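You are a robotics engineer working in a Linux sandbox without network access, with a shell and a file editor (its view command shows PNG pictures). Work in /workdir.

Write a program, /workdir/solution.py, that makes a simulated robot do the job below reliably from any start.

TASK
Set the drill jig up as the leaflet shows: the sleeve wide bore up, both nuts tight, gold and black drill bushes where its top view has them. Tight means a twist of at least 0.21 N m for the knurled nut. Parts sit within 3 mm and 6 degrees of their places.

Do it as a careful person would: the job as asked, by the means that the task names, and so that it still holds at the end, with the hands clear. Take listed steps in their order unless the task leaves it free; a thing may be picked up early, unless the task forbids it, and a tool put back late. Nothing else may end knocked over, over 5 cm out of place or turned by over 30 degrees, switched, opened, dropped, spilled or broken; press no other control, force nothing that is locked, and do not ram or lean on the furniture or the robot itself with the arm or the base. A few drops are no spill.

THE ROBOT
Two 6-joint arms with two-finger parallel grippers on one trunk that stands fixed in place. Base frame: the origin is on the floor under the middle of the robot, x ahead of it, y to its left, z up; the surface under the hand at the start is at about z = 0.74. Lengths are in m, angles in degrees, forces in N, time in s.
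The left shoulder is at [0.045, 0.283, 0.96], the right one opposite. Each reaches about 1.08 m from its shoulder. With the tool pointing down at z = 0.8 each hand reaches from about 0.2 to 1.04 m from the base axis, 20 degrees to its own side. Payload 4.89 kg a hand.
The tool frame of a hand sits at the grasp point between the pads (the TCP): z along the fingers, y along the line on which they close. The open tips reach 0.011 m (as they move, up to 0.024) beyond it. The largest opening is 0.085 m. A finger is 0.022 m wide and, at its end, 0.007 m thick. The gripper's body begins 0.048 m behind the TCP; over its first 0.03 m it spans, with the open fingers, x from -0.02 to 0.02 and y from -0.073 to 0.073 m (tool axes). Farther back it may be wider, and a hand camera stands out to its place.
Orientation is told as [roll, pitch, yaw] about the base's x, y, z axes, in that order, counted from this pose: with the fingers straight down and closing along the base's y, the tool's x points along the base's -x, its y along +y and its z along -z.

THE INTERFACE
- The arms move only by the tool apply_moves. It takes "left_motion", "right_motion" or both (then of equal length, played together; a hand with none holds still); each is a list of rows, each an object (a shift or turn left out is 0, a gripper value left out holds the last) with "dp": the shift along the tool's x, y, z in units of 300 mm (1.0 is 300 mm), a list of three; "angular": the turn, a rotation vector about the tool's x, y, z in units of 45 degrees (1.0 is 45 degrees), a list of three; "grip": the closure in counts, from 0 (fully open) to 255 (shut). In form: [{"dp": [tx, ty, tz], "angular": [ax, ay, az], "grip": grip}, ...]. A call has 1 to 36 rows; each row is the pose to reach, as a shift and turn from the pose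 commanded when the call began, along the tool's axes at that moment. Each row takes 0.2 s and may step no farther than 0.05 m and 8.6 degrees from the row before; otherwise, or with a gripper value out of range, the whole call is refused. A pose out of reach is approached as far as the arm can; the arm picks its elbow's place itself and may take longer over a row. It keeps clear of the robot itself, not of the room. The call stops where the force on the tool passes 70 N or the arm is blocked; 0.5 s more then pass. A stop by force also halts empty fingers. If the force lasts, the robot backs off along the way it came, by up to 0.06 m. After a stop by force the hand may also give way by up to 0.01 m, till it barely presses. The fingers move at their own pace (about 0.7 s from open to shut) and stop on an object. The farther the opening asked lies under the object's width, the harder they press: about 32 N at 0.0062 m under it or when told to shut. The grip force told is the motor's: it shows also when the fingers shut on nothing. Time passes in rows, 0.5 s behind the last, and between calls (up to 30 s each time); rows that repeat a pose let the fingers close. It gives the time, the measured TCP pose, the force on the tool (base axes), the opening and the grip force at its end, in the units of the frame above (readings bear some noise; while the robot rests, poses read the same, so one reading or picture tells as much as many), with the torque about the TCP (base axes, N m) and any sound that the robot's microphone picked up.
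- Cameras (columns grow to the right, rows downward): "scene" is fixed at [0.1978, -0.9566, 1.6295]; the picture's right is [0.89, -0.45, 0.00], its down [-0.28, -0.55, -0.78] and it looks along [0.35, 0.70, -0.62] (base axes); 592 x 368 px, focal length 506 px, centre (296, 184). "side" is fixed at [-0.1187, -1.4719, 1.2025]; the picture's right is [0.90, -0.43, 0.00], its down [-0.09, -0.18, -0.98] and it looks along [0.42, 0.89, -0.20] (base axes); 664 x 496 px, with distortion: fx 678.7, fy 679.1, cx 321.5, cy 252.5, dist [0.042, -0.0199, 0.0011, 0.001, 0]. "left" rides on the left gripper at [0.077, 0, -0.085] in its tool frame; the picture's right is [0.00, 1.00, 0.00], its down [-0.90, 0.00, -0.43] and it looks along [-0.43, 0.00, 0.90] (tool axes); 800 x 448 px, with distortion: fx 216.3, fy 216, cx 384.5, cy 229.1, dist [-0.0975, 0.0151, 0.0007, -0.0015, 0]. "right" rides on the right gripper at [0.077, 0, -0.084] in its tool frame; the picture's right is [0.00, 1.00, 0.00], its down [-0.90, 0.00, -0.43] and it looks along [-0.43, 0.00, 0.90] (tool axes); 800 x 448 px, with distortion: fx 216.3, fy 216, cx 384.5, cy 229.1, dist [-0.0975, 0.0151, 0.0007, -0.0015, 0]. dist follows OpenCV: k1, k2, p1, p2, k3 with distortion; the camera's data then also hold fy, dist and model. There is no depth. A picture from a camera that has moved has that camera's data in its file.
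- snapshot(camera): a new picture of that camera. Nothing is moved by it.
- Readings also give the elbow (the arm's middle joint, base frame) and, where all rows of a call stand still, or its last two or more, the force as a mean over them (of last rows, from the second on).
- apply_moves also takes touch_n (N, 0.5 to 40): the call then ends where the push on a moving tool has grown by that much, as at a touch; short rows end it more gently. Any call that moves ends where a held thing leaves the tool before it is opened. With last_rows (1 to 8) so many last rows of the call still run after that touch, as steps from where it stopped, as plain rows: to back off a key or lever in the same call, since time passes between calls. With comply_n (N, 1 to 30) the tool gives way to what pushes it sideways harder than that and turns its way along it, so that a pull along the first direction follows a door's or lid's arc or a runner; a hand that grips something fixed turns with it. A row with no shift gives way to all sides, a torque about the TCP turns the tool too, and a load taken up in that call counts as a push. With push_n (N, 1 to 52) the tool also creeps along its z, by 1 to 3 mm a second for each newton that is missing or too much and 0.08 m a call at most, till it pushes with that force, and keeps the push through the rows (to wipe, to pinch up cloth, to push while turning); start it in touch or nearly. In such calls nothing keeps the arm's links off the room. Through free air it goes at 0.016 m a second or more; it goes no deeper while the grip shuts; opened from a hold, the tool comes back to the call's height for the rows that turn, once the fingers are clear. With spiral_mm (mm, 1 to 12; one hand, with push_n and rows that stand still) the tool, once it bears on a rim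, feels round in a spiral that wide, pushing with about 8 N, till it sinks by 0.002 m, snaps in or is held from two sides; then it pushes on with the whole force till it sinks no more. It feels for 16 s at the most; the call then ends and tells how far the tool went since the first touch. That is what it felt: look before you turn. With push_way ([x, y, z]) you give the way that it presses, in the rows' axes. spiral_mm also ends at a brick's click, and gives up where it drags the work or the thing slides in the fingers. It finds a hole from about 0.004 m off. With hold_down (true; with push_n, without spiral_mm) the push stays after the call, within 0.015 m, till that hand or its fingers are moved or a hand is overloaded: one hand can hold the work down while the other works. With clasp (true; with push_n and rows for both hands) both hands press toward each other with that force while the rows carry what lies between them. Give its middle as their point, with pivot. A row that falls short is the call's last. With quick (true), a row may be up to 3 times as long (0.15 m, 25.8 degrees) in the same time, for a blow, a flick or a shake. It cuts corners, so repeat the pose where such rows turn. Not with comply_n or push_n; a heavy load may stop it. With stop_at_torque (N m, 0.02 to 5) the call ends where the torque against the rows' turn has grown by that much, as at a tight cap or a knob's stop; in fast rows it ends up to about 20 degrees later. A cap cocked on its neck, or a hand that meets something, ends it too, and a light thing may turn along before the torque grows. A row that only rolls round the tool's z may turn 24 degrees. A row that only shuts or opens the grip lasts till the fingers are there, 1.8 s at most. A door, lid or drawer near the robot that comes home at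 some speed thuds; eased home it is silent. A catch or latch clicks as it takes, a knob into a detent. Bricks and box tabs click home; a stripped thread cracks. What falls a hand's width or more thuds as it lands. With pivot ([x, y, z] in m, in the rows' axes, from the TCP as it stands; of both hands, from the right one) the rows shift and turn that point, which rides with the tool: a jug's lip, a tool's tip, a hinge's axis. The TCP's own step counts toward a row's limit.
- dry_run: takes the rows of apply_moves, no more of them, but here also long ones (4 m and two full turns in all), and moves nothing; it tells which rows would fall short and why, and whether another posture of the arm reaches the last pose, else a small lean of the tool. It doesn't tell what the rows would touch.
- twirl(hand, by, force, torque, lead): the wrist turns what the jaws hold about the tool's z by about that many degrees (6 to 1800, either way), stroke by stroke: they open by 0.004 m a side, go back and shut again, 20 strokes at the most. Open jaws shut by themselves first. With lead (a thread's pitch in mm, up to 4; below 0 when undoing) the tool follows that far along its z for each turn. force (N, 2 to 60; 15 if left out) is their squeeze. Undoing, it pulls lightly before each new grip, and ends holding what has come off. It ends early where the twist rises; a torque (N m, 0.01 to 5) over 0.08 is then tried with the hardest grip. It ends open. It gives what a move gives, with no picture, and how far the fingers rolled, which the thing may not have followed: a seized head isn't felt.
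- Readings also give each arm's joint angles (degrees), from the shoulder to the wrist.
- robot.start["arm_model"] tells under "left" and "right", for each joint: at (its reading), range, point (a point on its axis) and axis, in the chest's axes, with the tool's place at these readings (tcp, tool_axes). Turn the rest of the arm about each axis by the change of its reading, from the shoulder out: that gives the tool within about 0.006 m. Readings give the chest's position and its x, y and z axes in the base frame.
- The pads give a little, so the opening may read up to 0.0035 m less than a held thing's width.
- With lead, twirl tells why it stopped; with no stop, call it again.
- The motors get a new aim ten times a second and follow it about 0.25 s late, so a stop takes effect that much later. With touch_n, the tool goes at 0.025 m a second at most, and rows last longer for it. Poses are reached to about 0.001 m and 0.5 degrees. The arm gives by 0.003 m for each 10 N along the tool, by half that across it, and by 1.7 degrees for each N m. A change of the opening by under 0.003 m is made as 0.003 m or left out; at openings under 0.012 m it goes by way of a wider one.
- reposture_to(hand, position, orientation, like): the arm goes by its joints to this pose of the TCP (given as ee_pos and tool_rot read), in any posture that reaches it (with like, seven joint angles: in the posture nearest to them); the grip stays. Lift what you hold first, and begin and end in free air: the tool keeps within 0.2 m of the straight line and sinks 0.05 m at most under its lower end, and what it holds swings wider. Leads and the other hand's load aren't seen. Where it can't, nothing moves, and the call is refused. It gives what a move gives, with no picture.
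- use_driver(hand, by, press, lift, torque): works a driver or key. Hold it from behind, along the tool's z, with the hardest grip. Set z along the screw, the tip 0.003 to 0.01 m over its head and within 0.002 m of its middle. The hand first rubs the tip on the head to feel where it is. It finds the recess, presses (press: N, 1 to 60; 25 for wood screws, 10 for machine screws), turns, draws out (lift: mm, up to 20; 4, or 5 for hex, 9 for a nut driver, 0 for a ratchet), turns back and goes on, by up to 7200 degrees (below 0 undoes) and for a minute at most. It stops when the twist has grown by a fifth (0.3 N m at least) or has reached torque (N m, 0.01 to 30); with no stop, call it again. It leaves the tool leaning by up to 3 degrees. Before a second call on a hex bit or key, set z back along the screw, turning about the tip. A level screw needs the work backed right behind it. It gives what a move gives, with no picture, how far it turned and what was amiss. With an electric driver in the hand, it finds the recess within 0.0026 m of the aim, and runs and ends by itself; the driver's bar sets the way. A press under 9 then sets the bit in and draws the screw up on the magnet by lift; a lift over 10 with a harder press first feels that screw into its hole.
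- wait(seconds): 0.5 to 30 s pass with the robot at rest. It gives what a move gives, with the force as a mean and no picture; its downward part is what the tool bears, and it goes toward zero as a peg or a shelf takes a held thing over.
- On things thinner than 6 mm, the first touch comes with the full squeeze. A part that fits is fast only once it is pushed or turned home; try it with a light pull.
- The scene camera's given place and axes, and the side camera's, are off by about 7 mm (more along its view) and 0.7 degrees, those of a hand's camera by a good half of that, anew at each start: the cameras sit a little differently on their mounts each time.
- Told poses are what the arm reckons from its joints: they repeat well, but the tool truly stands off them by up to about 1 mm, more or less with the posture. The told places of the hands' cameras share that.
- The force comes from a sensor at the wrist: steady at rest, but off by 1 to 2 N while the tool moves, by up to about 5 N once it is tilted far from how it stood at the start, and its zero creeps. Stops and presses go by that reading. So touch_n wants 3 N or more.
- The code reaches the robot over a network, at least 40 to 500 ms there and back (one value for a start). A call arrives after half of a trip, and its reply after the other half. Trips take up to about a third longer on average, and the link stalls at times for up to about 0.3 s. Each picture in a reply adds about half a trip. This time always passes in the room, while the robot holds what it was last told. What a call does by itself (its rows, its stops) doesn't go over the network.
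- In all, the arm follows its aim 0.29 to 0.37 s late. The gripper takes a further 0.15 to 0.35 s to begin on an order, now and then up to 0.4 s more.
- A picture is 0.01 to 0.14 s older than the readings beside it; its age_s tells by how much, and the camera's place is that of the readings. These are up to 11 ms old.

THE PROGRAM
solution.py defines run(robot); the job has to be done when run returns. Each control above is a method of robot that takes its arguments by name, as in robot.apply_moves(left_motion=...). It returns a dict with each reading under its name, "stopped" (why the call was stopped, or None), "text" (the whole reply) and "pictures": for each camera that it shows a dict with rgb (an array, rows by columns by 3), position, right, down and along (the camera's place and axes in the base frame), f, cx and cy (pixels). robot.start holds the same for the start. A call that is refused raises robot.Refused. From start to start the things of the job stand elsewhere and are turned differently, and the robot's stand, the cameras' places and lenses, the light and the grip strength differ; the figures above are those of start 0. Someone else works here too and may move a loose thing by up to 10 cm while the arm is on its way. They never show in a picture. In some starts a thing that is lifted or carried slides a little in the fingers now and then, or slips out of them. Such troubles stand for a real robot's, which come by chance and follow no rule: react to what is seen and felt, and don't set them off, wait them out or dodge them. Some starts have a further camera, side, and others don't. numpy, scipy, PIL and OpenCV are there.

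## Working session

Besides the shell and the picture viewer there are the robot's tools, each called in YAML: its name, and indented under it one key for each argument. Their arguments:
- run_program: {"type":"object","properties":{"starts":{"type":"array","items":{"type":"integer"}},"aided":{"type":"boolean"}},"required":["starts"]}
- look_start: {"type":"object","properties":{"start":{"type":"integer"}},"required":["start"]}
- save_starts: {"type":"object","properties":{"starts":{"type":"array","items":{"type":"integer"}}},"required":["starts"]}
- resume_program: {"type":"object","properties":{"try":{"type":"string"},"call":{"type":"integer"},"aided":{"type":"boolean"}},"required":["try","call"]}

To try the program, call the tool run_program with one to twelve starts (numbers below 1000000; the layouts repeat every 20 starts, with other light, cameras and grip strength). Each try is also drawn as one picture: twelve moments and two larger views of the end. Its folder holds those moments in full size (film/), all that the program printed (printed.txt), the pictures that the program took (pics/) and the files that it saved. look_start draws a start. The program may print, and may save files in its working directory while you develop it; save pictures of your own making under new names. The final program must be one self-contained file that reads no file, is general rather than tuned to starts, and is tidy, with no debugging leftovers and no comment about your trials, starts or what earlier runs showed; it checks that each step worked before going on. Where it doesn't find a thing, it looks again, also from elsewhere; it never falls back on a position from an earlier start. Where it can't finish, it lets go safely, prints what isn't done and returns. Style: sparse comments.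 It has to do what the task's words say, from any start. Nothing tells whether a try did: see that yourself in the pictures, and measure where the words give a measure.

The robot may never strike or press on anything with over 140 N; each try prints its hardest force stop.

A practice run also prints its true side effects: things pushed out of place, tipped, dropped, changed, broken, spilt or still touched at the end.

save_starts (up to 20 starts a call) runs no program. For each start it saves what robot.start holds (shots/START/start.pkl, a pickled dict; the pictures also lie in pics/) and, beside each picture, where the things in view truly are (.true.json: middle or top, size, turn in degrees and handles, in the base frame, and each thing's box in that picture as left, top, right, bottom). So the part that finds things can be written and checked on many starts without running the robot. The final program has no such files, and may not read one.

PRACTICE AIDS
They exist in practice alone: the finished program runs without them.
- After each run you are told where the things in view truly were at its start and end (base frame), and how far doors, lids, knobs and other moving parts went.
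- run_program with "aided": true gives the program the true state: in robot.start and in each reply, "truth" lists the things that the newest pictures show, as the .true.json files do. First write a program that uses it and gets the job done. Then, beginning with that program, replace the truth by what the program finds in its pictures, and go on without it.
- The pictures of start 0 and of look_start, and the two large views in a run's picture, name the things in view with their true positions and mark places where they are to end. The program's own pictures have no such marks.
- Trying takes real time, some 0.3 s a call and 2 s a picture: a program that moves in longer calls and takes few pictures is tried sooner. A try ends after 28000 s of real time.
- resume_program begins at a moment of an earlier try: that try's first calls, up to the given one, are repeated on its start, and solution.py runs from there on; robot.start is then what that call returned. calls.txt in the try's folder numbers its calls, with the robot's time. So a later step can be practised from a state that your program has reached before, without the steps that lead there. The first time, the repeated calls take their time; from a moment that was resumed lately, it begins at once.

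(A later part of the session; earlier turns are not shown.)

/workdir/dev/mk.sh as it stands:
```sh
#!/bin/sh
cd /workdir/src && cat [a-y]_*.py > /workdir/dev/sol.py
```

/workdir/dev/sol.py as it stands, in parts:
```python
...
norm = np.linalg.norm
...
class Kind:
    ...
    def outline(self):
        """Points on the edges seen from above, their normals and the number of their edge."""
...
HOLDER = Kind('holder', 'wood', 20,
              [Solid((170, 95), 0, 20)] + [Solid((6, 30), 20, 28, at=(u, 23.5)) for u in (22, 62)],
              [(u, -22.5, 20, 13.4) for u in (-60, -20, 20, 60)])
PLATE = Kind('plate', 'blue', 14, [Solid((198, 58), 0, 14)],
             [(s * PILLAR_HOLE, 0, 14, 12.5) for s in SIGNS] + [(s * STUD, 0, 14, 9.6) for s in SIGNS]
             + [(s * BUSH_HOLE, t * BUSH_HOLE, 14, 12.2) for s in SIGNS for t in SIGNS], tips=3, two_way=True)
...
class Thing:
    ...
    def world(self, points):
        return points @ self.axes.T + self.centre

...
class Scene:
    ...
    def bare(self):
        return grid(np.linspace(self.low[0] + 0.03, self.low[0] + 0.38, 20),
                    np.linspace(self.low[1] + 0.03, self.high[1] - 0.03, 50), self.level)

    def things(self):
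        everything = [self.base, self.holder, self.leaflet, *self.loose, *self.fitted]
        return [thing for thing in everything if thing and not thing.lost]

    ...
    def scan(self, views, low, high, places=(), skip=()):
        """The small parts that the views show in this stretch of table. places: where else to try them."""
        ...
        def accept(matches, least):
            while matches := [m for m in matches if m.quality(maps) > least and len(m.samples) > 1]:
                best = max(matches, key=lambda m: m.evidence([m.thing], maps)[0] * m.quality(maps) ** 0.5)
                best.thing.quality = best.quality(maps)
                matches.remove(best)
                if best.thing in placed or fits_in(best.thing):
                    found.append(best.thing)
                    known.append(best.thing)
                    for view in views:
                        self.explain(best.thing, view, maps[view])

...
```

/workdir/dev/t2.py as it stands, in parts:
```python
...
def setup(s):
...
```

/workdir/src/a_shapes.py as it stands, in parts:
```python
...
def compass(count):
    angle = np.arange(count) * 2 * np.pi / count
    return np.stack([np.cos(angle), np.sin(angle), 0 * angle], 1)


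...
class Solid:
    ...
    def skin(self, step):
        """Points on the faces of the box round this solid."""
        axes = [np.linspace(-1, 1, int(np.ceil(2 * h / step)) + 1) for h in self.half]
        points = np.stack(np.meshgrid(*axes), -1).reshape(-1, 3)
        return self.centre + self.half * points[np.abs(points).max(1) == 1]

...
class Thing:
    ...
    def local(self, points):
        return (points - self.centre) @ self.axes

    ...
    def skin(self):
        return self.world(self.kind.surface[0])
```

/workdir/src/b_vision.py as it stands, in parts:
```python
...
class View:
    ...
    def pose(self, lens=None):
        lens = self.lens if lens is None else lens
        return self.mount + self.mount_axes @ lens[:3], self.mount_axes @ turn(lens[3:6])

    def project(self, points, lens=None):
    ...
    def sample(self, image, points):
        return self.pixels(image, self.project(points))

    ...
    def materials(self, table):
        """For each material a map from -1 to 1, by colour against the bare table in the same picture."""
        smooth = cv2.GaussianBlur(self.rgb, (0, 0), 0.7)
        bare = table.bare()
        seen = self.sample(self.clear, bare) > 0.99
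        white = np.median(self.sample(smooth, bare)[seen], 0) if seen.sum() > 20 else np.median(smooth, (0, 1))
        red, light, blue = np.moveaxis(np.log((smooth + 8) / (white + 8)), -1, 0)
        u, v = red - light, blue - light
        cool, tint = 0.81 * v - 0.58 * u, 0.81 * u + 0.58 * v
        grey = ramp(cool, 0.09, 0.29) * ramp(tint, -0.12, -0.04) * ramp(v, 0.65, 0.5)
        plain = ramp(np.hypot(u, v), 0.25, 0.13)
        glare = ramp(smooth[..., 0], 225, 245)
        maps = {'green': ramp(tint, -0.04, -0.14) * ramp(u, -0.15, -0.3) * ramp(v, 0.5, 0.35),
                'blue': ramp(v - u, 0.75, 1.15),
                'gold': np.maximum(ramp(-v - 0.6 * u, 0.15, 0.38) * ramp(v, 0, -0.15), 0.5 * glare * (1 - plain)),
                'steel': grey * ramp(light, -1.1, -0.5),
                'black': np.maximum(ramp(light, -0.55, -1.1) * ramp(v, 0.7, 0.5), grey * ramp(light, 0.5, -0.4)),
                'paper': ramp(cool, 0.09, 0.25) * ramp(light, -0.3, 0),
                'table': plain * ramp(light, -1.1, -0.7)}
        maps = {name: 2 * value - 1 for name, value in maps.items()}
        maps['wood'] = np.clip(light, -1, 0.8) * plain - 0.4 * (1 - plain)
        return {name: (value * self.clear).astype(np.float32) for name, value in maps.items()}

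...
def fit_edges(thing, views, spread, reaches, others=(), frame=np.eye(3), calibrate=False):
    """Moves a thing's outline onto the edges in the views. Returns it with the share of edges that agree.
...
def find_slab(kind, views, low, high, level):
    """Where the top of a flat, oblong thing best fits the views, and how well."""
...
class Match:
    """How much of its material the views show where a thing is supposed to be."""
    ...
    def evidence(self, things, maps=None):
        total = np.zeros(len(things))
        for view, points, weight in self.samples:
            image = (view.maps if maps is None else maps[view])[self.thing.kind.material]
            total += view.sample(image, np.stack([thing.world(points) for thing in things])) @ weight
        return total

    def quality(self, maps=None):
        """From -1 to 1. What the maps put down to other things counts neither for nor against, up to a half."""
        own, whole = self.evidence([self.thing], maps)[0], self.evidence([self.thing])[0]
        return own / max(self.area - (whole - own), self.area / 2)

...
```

```bash
cd /workdir/src && python3 - <<'E'
s=open('b_vision.py').read()
s=s.replace("""        maps = {name: 2 * value - 1""","""        for name in ('gold', 'black'):
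            # Blur eats into the outlines of these two.
            maps[name] = cv2.dilate(maps[name], cv2.getStructuringElement(cv2.MORPH_CROSS, (3, 3)))
        maps = {name: 2 * value - 1""")
open('b_vision.py','w').write(s)
s=open('c_scene.py').read()
s=s.replace("m.evidence([m.thing], maps)[0] * m.quality(maps) ** 0.5)","m.evidence([m.thing], maps)[0])")
open('c_scene.py','w').write(s)
E
cd ../dev; ./mk.sh; python3 t2.py 6 12 13 15 16 17 | grep -v == | sed 's/tilt 0 //g; s/, / /g; s/.*share 0... | sleeve/sleeve/'
cat > dbg.py <<'E'
from sol import *
def strip(th,views,others=(),n=6,size=130):
    out=[]
    vs=sorted([v for v in views if v.sample(v.clear,th.centre[None])[0]>.1],key=lambda v:norm(v.pose()[0]-th.centre))[:n]
    for v in vs:
        c=v.project(th.centre[None])[0]; h=max(14,1.5*np.abs(v.project(th.skin)-c).max()); k=size/(2*h)
        M=np.array([[k,0,size/2-k*c[0]],[0,k,size/2-k*c[1]]])
        a=cv2.warpAffine(v.rgb,M,(size,size),flags=cv2.INTER_CUBIC).clip(0,255).astype(np.uint8)
        b=np.dstack([(cv2.warpAffine(v.maps[th.kind.material],M,(size,size))+1)*110]*3).astype(np.uint8)
        m=Match(th,[v],others)
        for _,p,w in m.samples:
            for q in (v.project(th.world(p))-c)*k+size/2:
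                if 0<=q[0]<size-1 and 0<=q[1]<size-1: b[int(round(q[1])),int(round(q[0]))]=(255,0,0)
        for q in (v.project(th.world(th.kind.outline[0]))-c)*k+size/2:
            if 0<=q[0]<size-1 and 0<=q[1]<size-1: a[int(round(q[1])),int(round(q[0]))]=(0,255,255)
        cv2.putText(b,f'{m.quality():.2f}',(2,10),0,.35,(0,255,0)); cv2.putText(a,th.kind.name,(2,10),0,.35,(0,255,0))
        out+=[a,b]
    out+=[np.zeros((size,size,3),np.uint8)]*(2*n-len(out))
    return np.hstack(out)
def save(rows,f='/workdir/dev/m.png'): cv2.imwrite(f,np.vstack(rows)[...,::-1])
E
cat > v11.py <<'E'
from t2 import *
from dbg import *
rows=[]
for s,names in ((13,('sleeve','black bush')),(16,('pillar','spacer')),(15,('gold bush',))):
    T,S,V,b=setup(s); vs=[v for t,v in V if t=='survey']
    for kind in (HOLDER,PLATE):
        th,sc=find_slab(kind,vs,S.low,(b[0]+.2,S.high[1]),.74); th,sh=fit_edges(th,vs,[.01,.01,0,0,0,.1],(4,2,1.5))
        if kind is HOLDER: S.holder=th
        else: S.loose.append(th)
    rows+=[strip(f,vs,S.things()) for f in S.scan(vs,S.low,S.high) if f.kind.name in names]
save(rows)
E
python3 v11.py
```

```text
sleeve [-0.6 -0.5 0.5] q 0.93 | spacer [-1.4 -0.4 0.5] q 0.82 | spacer [-0.4 -0.2 0.5] q 0.88 | black bush [-0.5 0.3 0.0] q 0.81 | gold bush [-0.1 0.5 0.0] q 0.78 | black bush [-0.1 -0.2 0.0] q 0.82 | gold bush [-0.1 0.5 0.0] q 0.76 | nut [1.1 0.6 -0.5] q 0.95 | nut [-0.1 0.5 -0.5] q 0.99 | washer [-0.3 0.9 0.0] q 0.89 | washer [0.4 0.4 0.0] q 0.81 | pillar [0.5 -0.3 0.0] q 0.71 | pillar [0.7 -0.3 0.0] q 0.77
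sleeve [-0.3 -0.5 0.5] q 0.79 | spacer [-0.6 0.3 0.5] q 0.88 | spacer [0.0 -0.4 0.5] q 0.86 | gold bush [-0.1 -0.4 0.0] q 0.92 | black bush [-0.7 -0.9 0.0] q 0.83 | black bush [-0.8 -0.5 0.0] q 0.78 | gold bush [-0.2 0.2 0.0] q 0.78 | nut [-1.6 -0.0 -0.5] q 0.90 | nut [-1.5 -0.4 -0.5] q 0.94 | washer [-0.8 -0.2 0.0] q 0.88 | washer [-1.0 0.2 0.0] q 0.89 | pillar [-1.3 -0.3 0.0] q 0.60 | pillar [-0.4 -0.3 0.0] q 0.43
sleeve [0.2 0.4 0.5] q 0.32 | gold bush [-0.2 0.8 0.0] q 0.87 | spacer [-0.2 0.6 0.5] q 0.82 | spacer [-0.5 0.2 0.5] q 0.87 | black bush [-0.0 0.8 0.0] q 0.70 | black bush [-0.2 -0.1 0.0] q 0.86 | nut [-1.2 0.3 -0.5] q 0.90 | nut [-1.2 1.4 -0.5] q 0.96 | washer [-1.8 0.7 0.0] q 0.82 | washer [-1.0 0.6 0.0] q 0.83 | pillar [-0.9 -0.2 0.0] q 0.83 | pillar [-0.3 0.5 0.0] q 0.84
sleeve [2.3 0.1 0.5] q 0.76 | gold bush [0.9 0.4 0.0] q 0.94 | spacer [0.2 0.4 0.5] q 0.84 | spacer [0.4 -0.4 0.5] q 0.85 | black bush [0.2 0.3 0.0] q 0.80 | black bush [0.7 0.1 0.0] q 0.77 | gold bush [-4.3 3.6 3.0] tilt 180 q 0.67 | nut [-0.2 0.8 -0.5] q 0.90 | nut [-0.2 1.3 -0.5] q 0.85 | washer [0.0 1.0 0.0] q 0.90 | washer [-0.1 1.4 0.0] q 0.89 | pillar [0.6 0.3 0.0] q 0.86 | pillar [0.2 0.5 0.0] q 0.63
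sleeve [-0.5 -0.0 0.5] q 0.94 | spacer [-0.4 0.1 0.5] q 0.80 | gold bush [0.1 0.2 0.0] q 0.91 | spacer [0.2 0.5 0.5] q 0.83 | black bush [-0.0 -0.4 0.0] q 0.79 | gold bush [0.1 0.5 0.0] q 0.76 | black bush [-0.0 0.6 0.0] q 0.84 | nut [-0.1 0.2 -0.5] q 0.94 | nut [-0.5 -0.0 -0.5] q 0.91 | washer [-0.6 0.8 0.0] q 0.85 | washer [-0.4 0.5 0.0] q 0.88 | pillar [0.0 -0.2 0.0] q 0.93 | pillar [-0.3 -0.7 0.0] q 0.78 | pillar [312.7 6.2 -5.0] q 0.67
sleeve [-0.6 -0.5 0.5] q 0.96 | spacer [-0.2 0.3 0.5] q 0.85 | black bush [0.0 -1.2 0.0] q 0.76 | black bush [0.9 -0.6 0.0] q 0.76 | gold bush [0.5 -1.6 0.5] tilt 90 q 0.84 | spacer [0.5 -0.1 0.5] q 0.88 | gold bush [1.1 -2.2 0.0] q 0.89 | nut [0.5 -0.5 -0.5] q 0.95 | nut [1.1 -0.6 -0.5] q 0.99 | washer [0.3 -1.8 0.0] q 0.93 | washer [1.1 -1.4 0.0] q 0.91 | pillar [0.8 -1.7 0.0] q 0.81 | pillar [1.2 -1.6 0.0] q 0.81
```

View /workdir/dev/m.png

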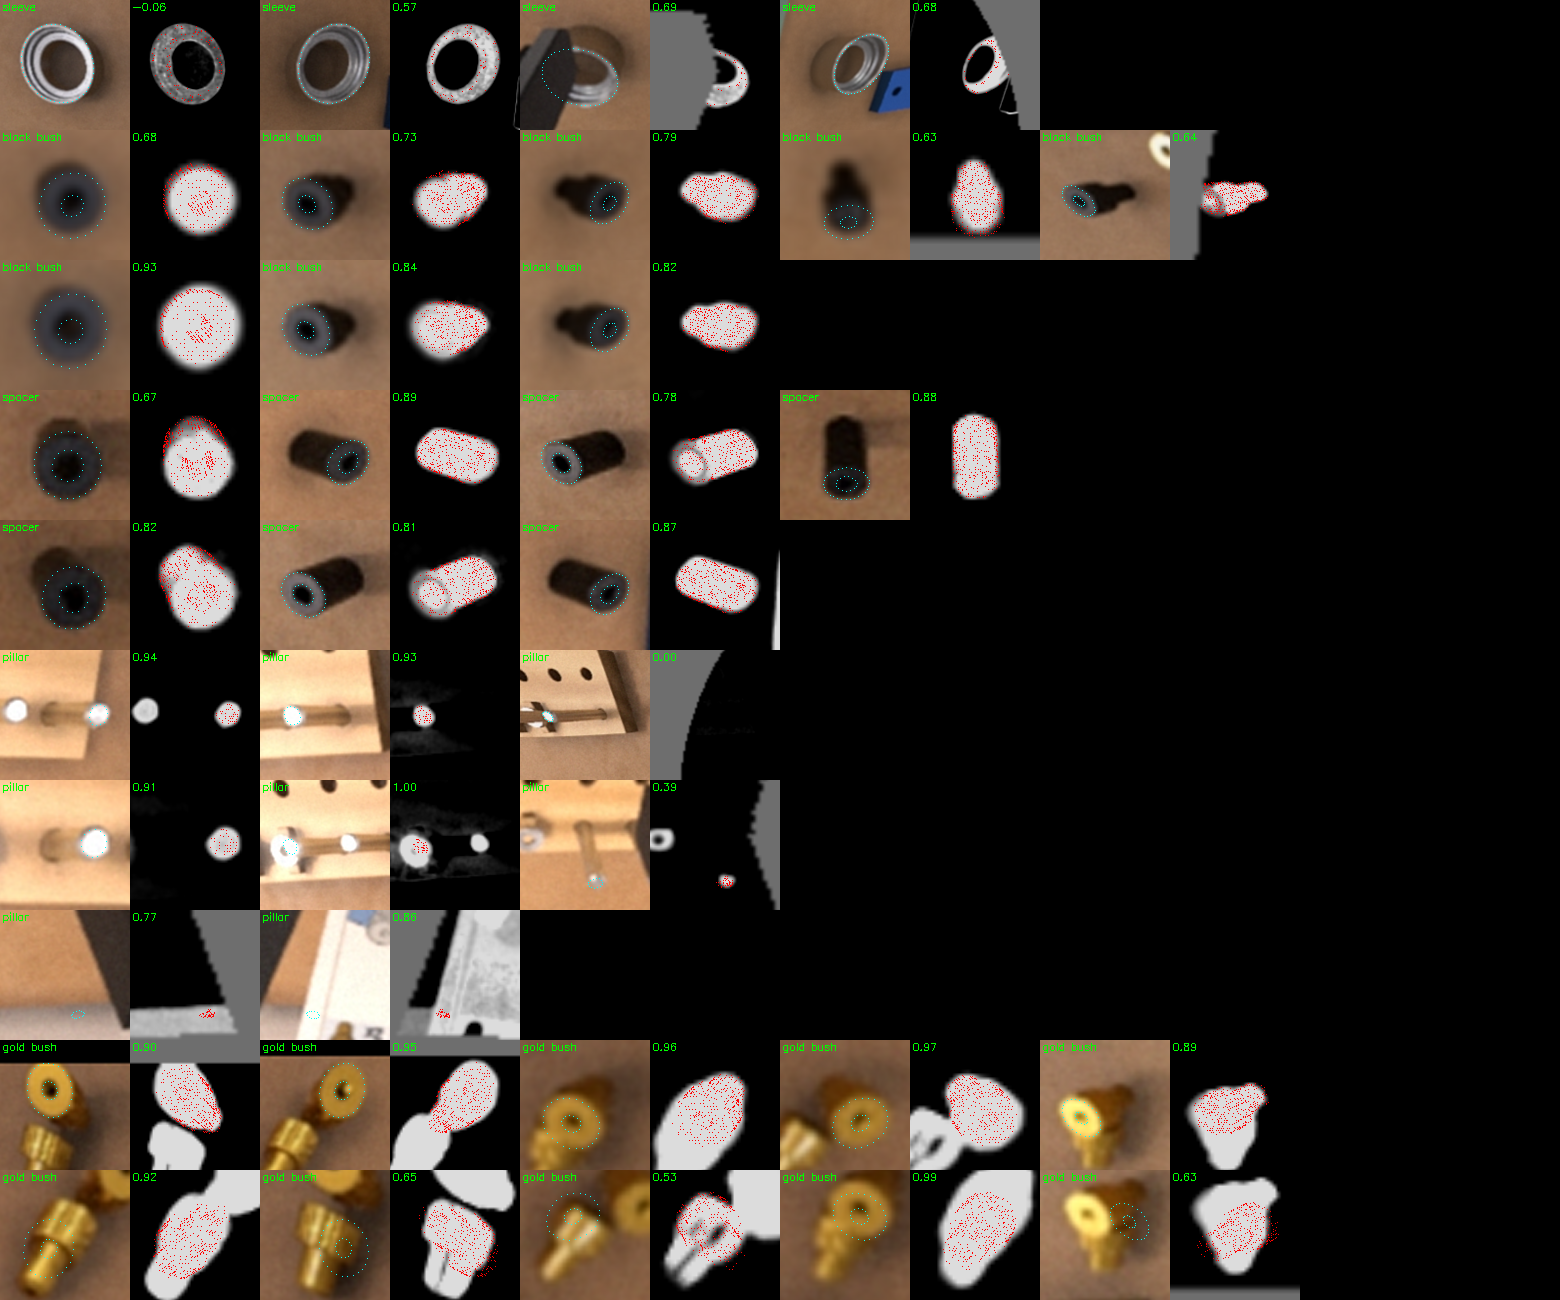

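```bash
cd /workdir/dev && cat > v12.py <<'E'
from t2 import *
ims=[]
for s in (6,12,13,15,16,17):
    T,S,V,b=setup(s); rows=[]; gr=[]
    for t,v in V:
        sm=cv2.GaussianBlur(v.rgb,(0,0),.7); bare=S.bare(); seen=v.sample(v.clear,bare)>.99; w=np.median(v.sample(sm,bare)[seen],0)
        for P,L in [(S.base.world(compass(12)*.012+[0,0,.029]),rows),(S.base.world(compass(12)*.004+[.07,.03,.012]),gr)]+[(np.r_[o['centre'][:2],.759]+compass(12)*.0095,rows) for o in T['knurled nut']]:
            if v.sample(v.clear,P).min()>.9:
                r,g,bl=np.log((np.median(v.sample(sm,P),0)+8)/(w+8)); u,vv=r-g,bl-g; L.append((.81*vv-.58*u,.81*u+.58*vv,g))
    for n,r in (('steel',rows),('green',gr)): r=np.array(r); print(s,n,'cool',np.round(np.percentile(r[:,0],[0,10,50,100]),2),'tint',np.round(np.percentile(r[:,1],[0,10,50,90,100]),2),'L',np.round(np.percentile(r[:,2],[0,50,100]),2))
    if s in(12,13,16):
        for i in (0,7,4):
            v=V[i][1]; im=v.rgb.astype(np.uint8).copy(); P=S.leaflet.world(LEAFLET.body.skin(.01)); e=S.leaflet.local(P); P=P[(np.abs(e[:,1])>.209)|(e[:,0]<.001)|(e[:,0]>.299)]
            for q in v.project(P): cv2.circle(im,tuple(np.round(q).astype(int)),1,(255,0,0),-1)
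            ims.append(cv2.resize(cv2.rotate(im,1),None,fx=.75,fy=.75))
cv2.imwrite('m.png',np.vstack([np.hstack(ims[i:i+3]) for i in range(0,9,3)])[...,::-1])
E
python3 v12.py
```

```text
6 steel cool [0.26 0.29 0.35 0.42] tint [-0.04 -0.03 -0.01  0.03  0.03] L [0.3  0.57 0.85]
6 green cool [0.29 0.3  0.35 0.38] tint [-0.28 -0.27 -0.24 -0.2  -0.16] L [-0.12  0.12  0.26]
12 steel cool [0.27 0.28 0.35 0.4 ] tint [-0.06 -0.05 -0.01  0.02  0.02] L [0.33 0.55 0.83]
12 green cool [0.29 0.29 0.35 0.39] tint [-0.27 -0.26 -0.24 -0.19 -0.18] L [-0.13  0.12  0.31]
13 steel cool [0.27 0.29 0.35 0.39] tint [-0.05 -0.05 -0.01  0.03  0.06] L [0.27 0.54 0.8 ]
13 green cool [0.28 0.3  0.35 0.4 ] tint [-0.28 -0.26 -0.23 -0.19 -0.17] L [-0.07  0.1   0.25]
15 steel cool [0.24 0.27 0.34 0.42] tint [-0.07 -0.07 -0.02  0.01  0.02] L [0.18 0.41 0.91]
15 green cool [0.25 0.26 0.34 0.38] tint [-0.29 -0.29 -0.25 -0.23 -0.21] L [-0.05  0.11  0.3 ]
16 steel cool [0.27 0.3  0.38 0.41] tint [-0.06 -0.05 -0.01  0.02  0.02] L [0.28 0.41 0.8 ]
16 green cool [0.28 0.29 0.34 0.37] tint [-0.26 -0.26 -0.23 -0.2  -0.18] L [-0.08  0.06  0.28]
17 steel cool [0.29 0.31 0.34 0.4 ] tint [-0.04 -0.03  0.    0.01  0.02] L [0.24 0.48 0.77]
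17 green cool [0.31 0.32 0.35 0.39] tint [-0.26 -0.26 -0.24 -0.22 -0.18] L [-0.12  0.11  0.25]
```

View /workdir/dev/m.png

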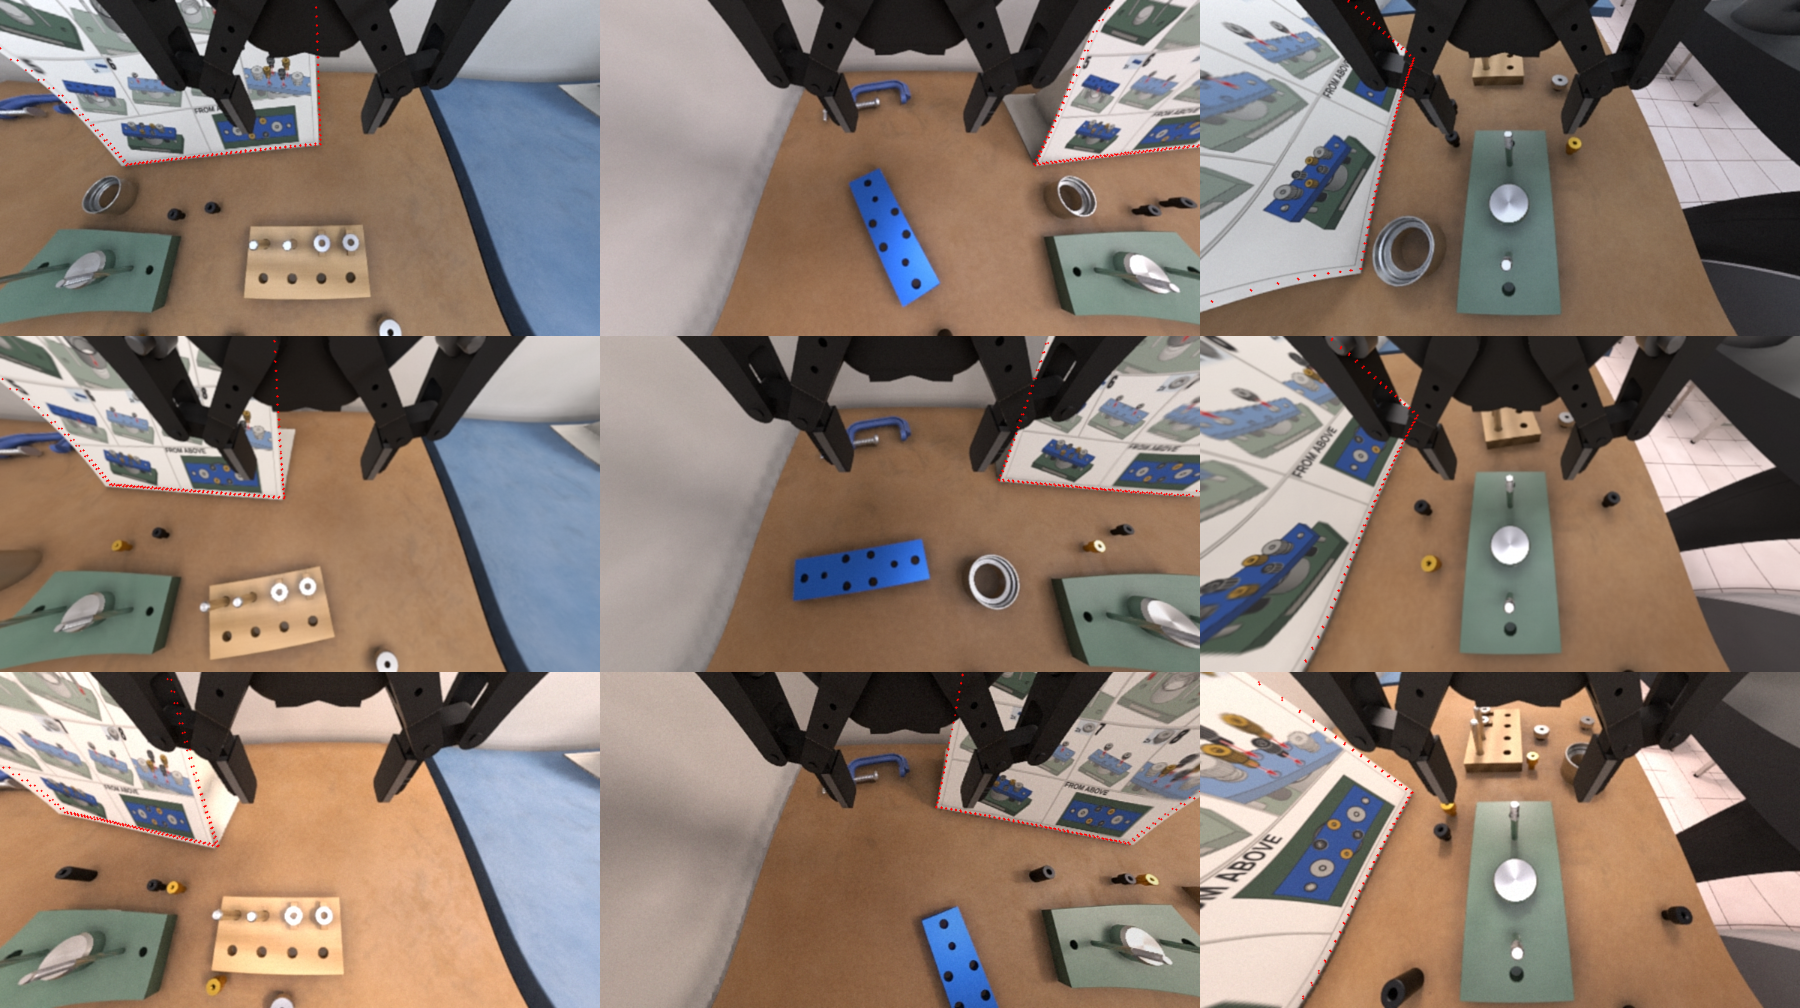

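```bash
cd /workdir/dev && cat > v13.py <<'E'
from t2 import *
for s in (12,13,15,16):
    T,S,V,b=setup(s)
    for side in('right','left'):
        rows=[];ws=[]
        for t,v in V:
            if v.side!=side: continue
            sm=cv2.GaussianBlur(v.rgb,(0,0),.7); bare=S.bare(); seen=v.sample(v.clear,bare)>.99; w=np.median(v.sample(sm,bare)[seen],0)
            r,g,bl=np.log(w+8); u,vv=r-g,bl-g; ws.append((.81*vv-.58*u,.81*u+.58*vv))
            for P in [S.base.world(compass(12)*.012+[0,0,.029])]+[np.r_[o['centre'][:2],.759]+compass(12)*.0095 for o in T['knurled nut']]:
                if v.sample(v.clear,P).min()>.9:
                    r,g,bl=np.log((np.median(v.sample(sm,P),0)+8)); u,vv=r-g,bl-g; rows.append((.81*vv-.58*u,.81*u+.58*vv))
        r=np.array(rows); w=np.array(ws); print(s,side,'steel',np.round(r.mean(0),2),np.round(r.std(0),3),'table',np.round(w.mean(0),2),np.round(w.std(0),3), np.round(w[:,1],2))
E
python3 v13.py
```

```text
12 right steel [0.07 0.01] [0.02  0.014] table [-0.28  0.03] [0.02  0.011] [0.04 0.02 0.04 0.03 0.01 0.03 0.04]
12 left steel [0.02 0.04] [0.024 0.022] table [-0.3   0.06] [0.033 0.019] [0.08 0.08 0.06 0.06 0.03 0.05 0.04]
13 right steel [0.   0.02] [0.019 0.014] table [-0.35  0.03] [0.018 0.018] [0.05 0.04 0.05 0.02 0.   0.04 0.02]
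13 left steel [0.   0.03] [0.026 0.015] table [-0.33  0.05] [0.037 0.038] [ 0.11  0.07  0.04  0.08  0.04  0.04 -0.02]
15 right steel [-0.04  0.04] [0.024 0.011] table [-0.4   0.06] [0.021 0.014] [0.08 0.07 0.08 0.05 0.06 0.06 0.04]
15 left steel [-0.02  0.02] [0.022 0.01 ] table [-0.34  0.05] [0.044 0.027] [0.03 0.07 0.03 0.1  0.05 0.07 0.01]
16 right steel [-0.01  0.03] [0.015 0.024] table [-0.37  0.04] [0.028 0.01 ] [0.05 0.05 0.05 0.02 0.03 0.03 0.04]
16 left steel [-0.02  0.04] [0.021 0.015] table [-0.38  0.06] [0.024 0.019] [0.06 0.07 0.05 0.09 0.05 0.05 0.02]
```

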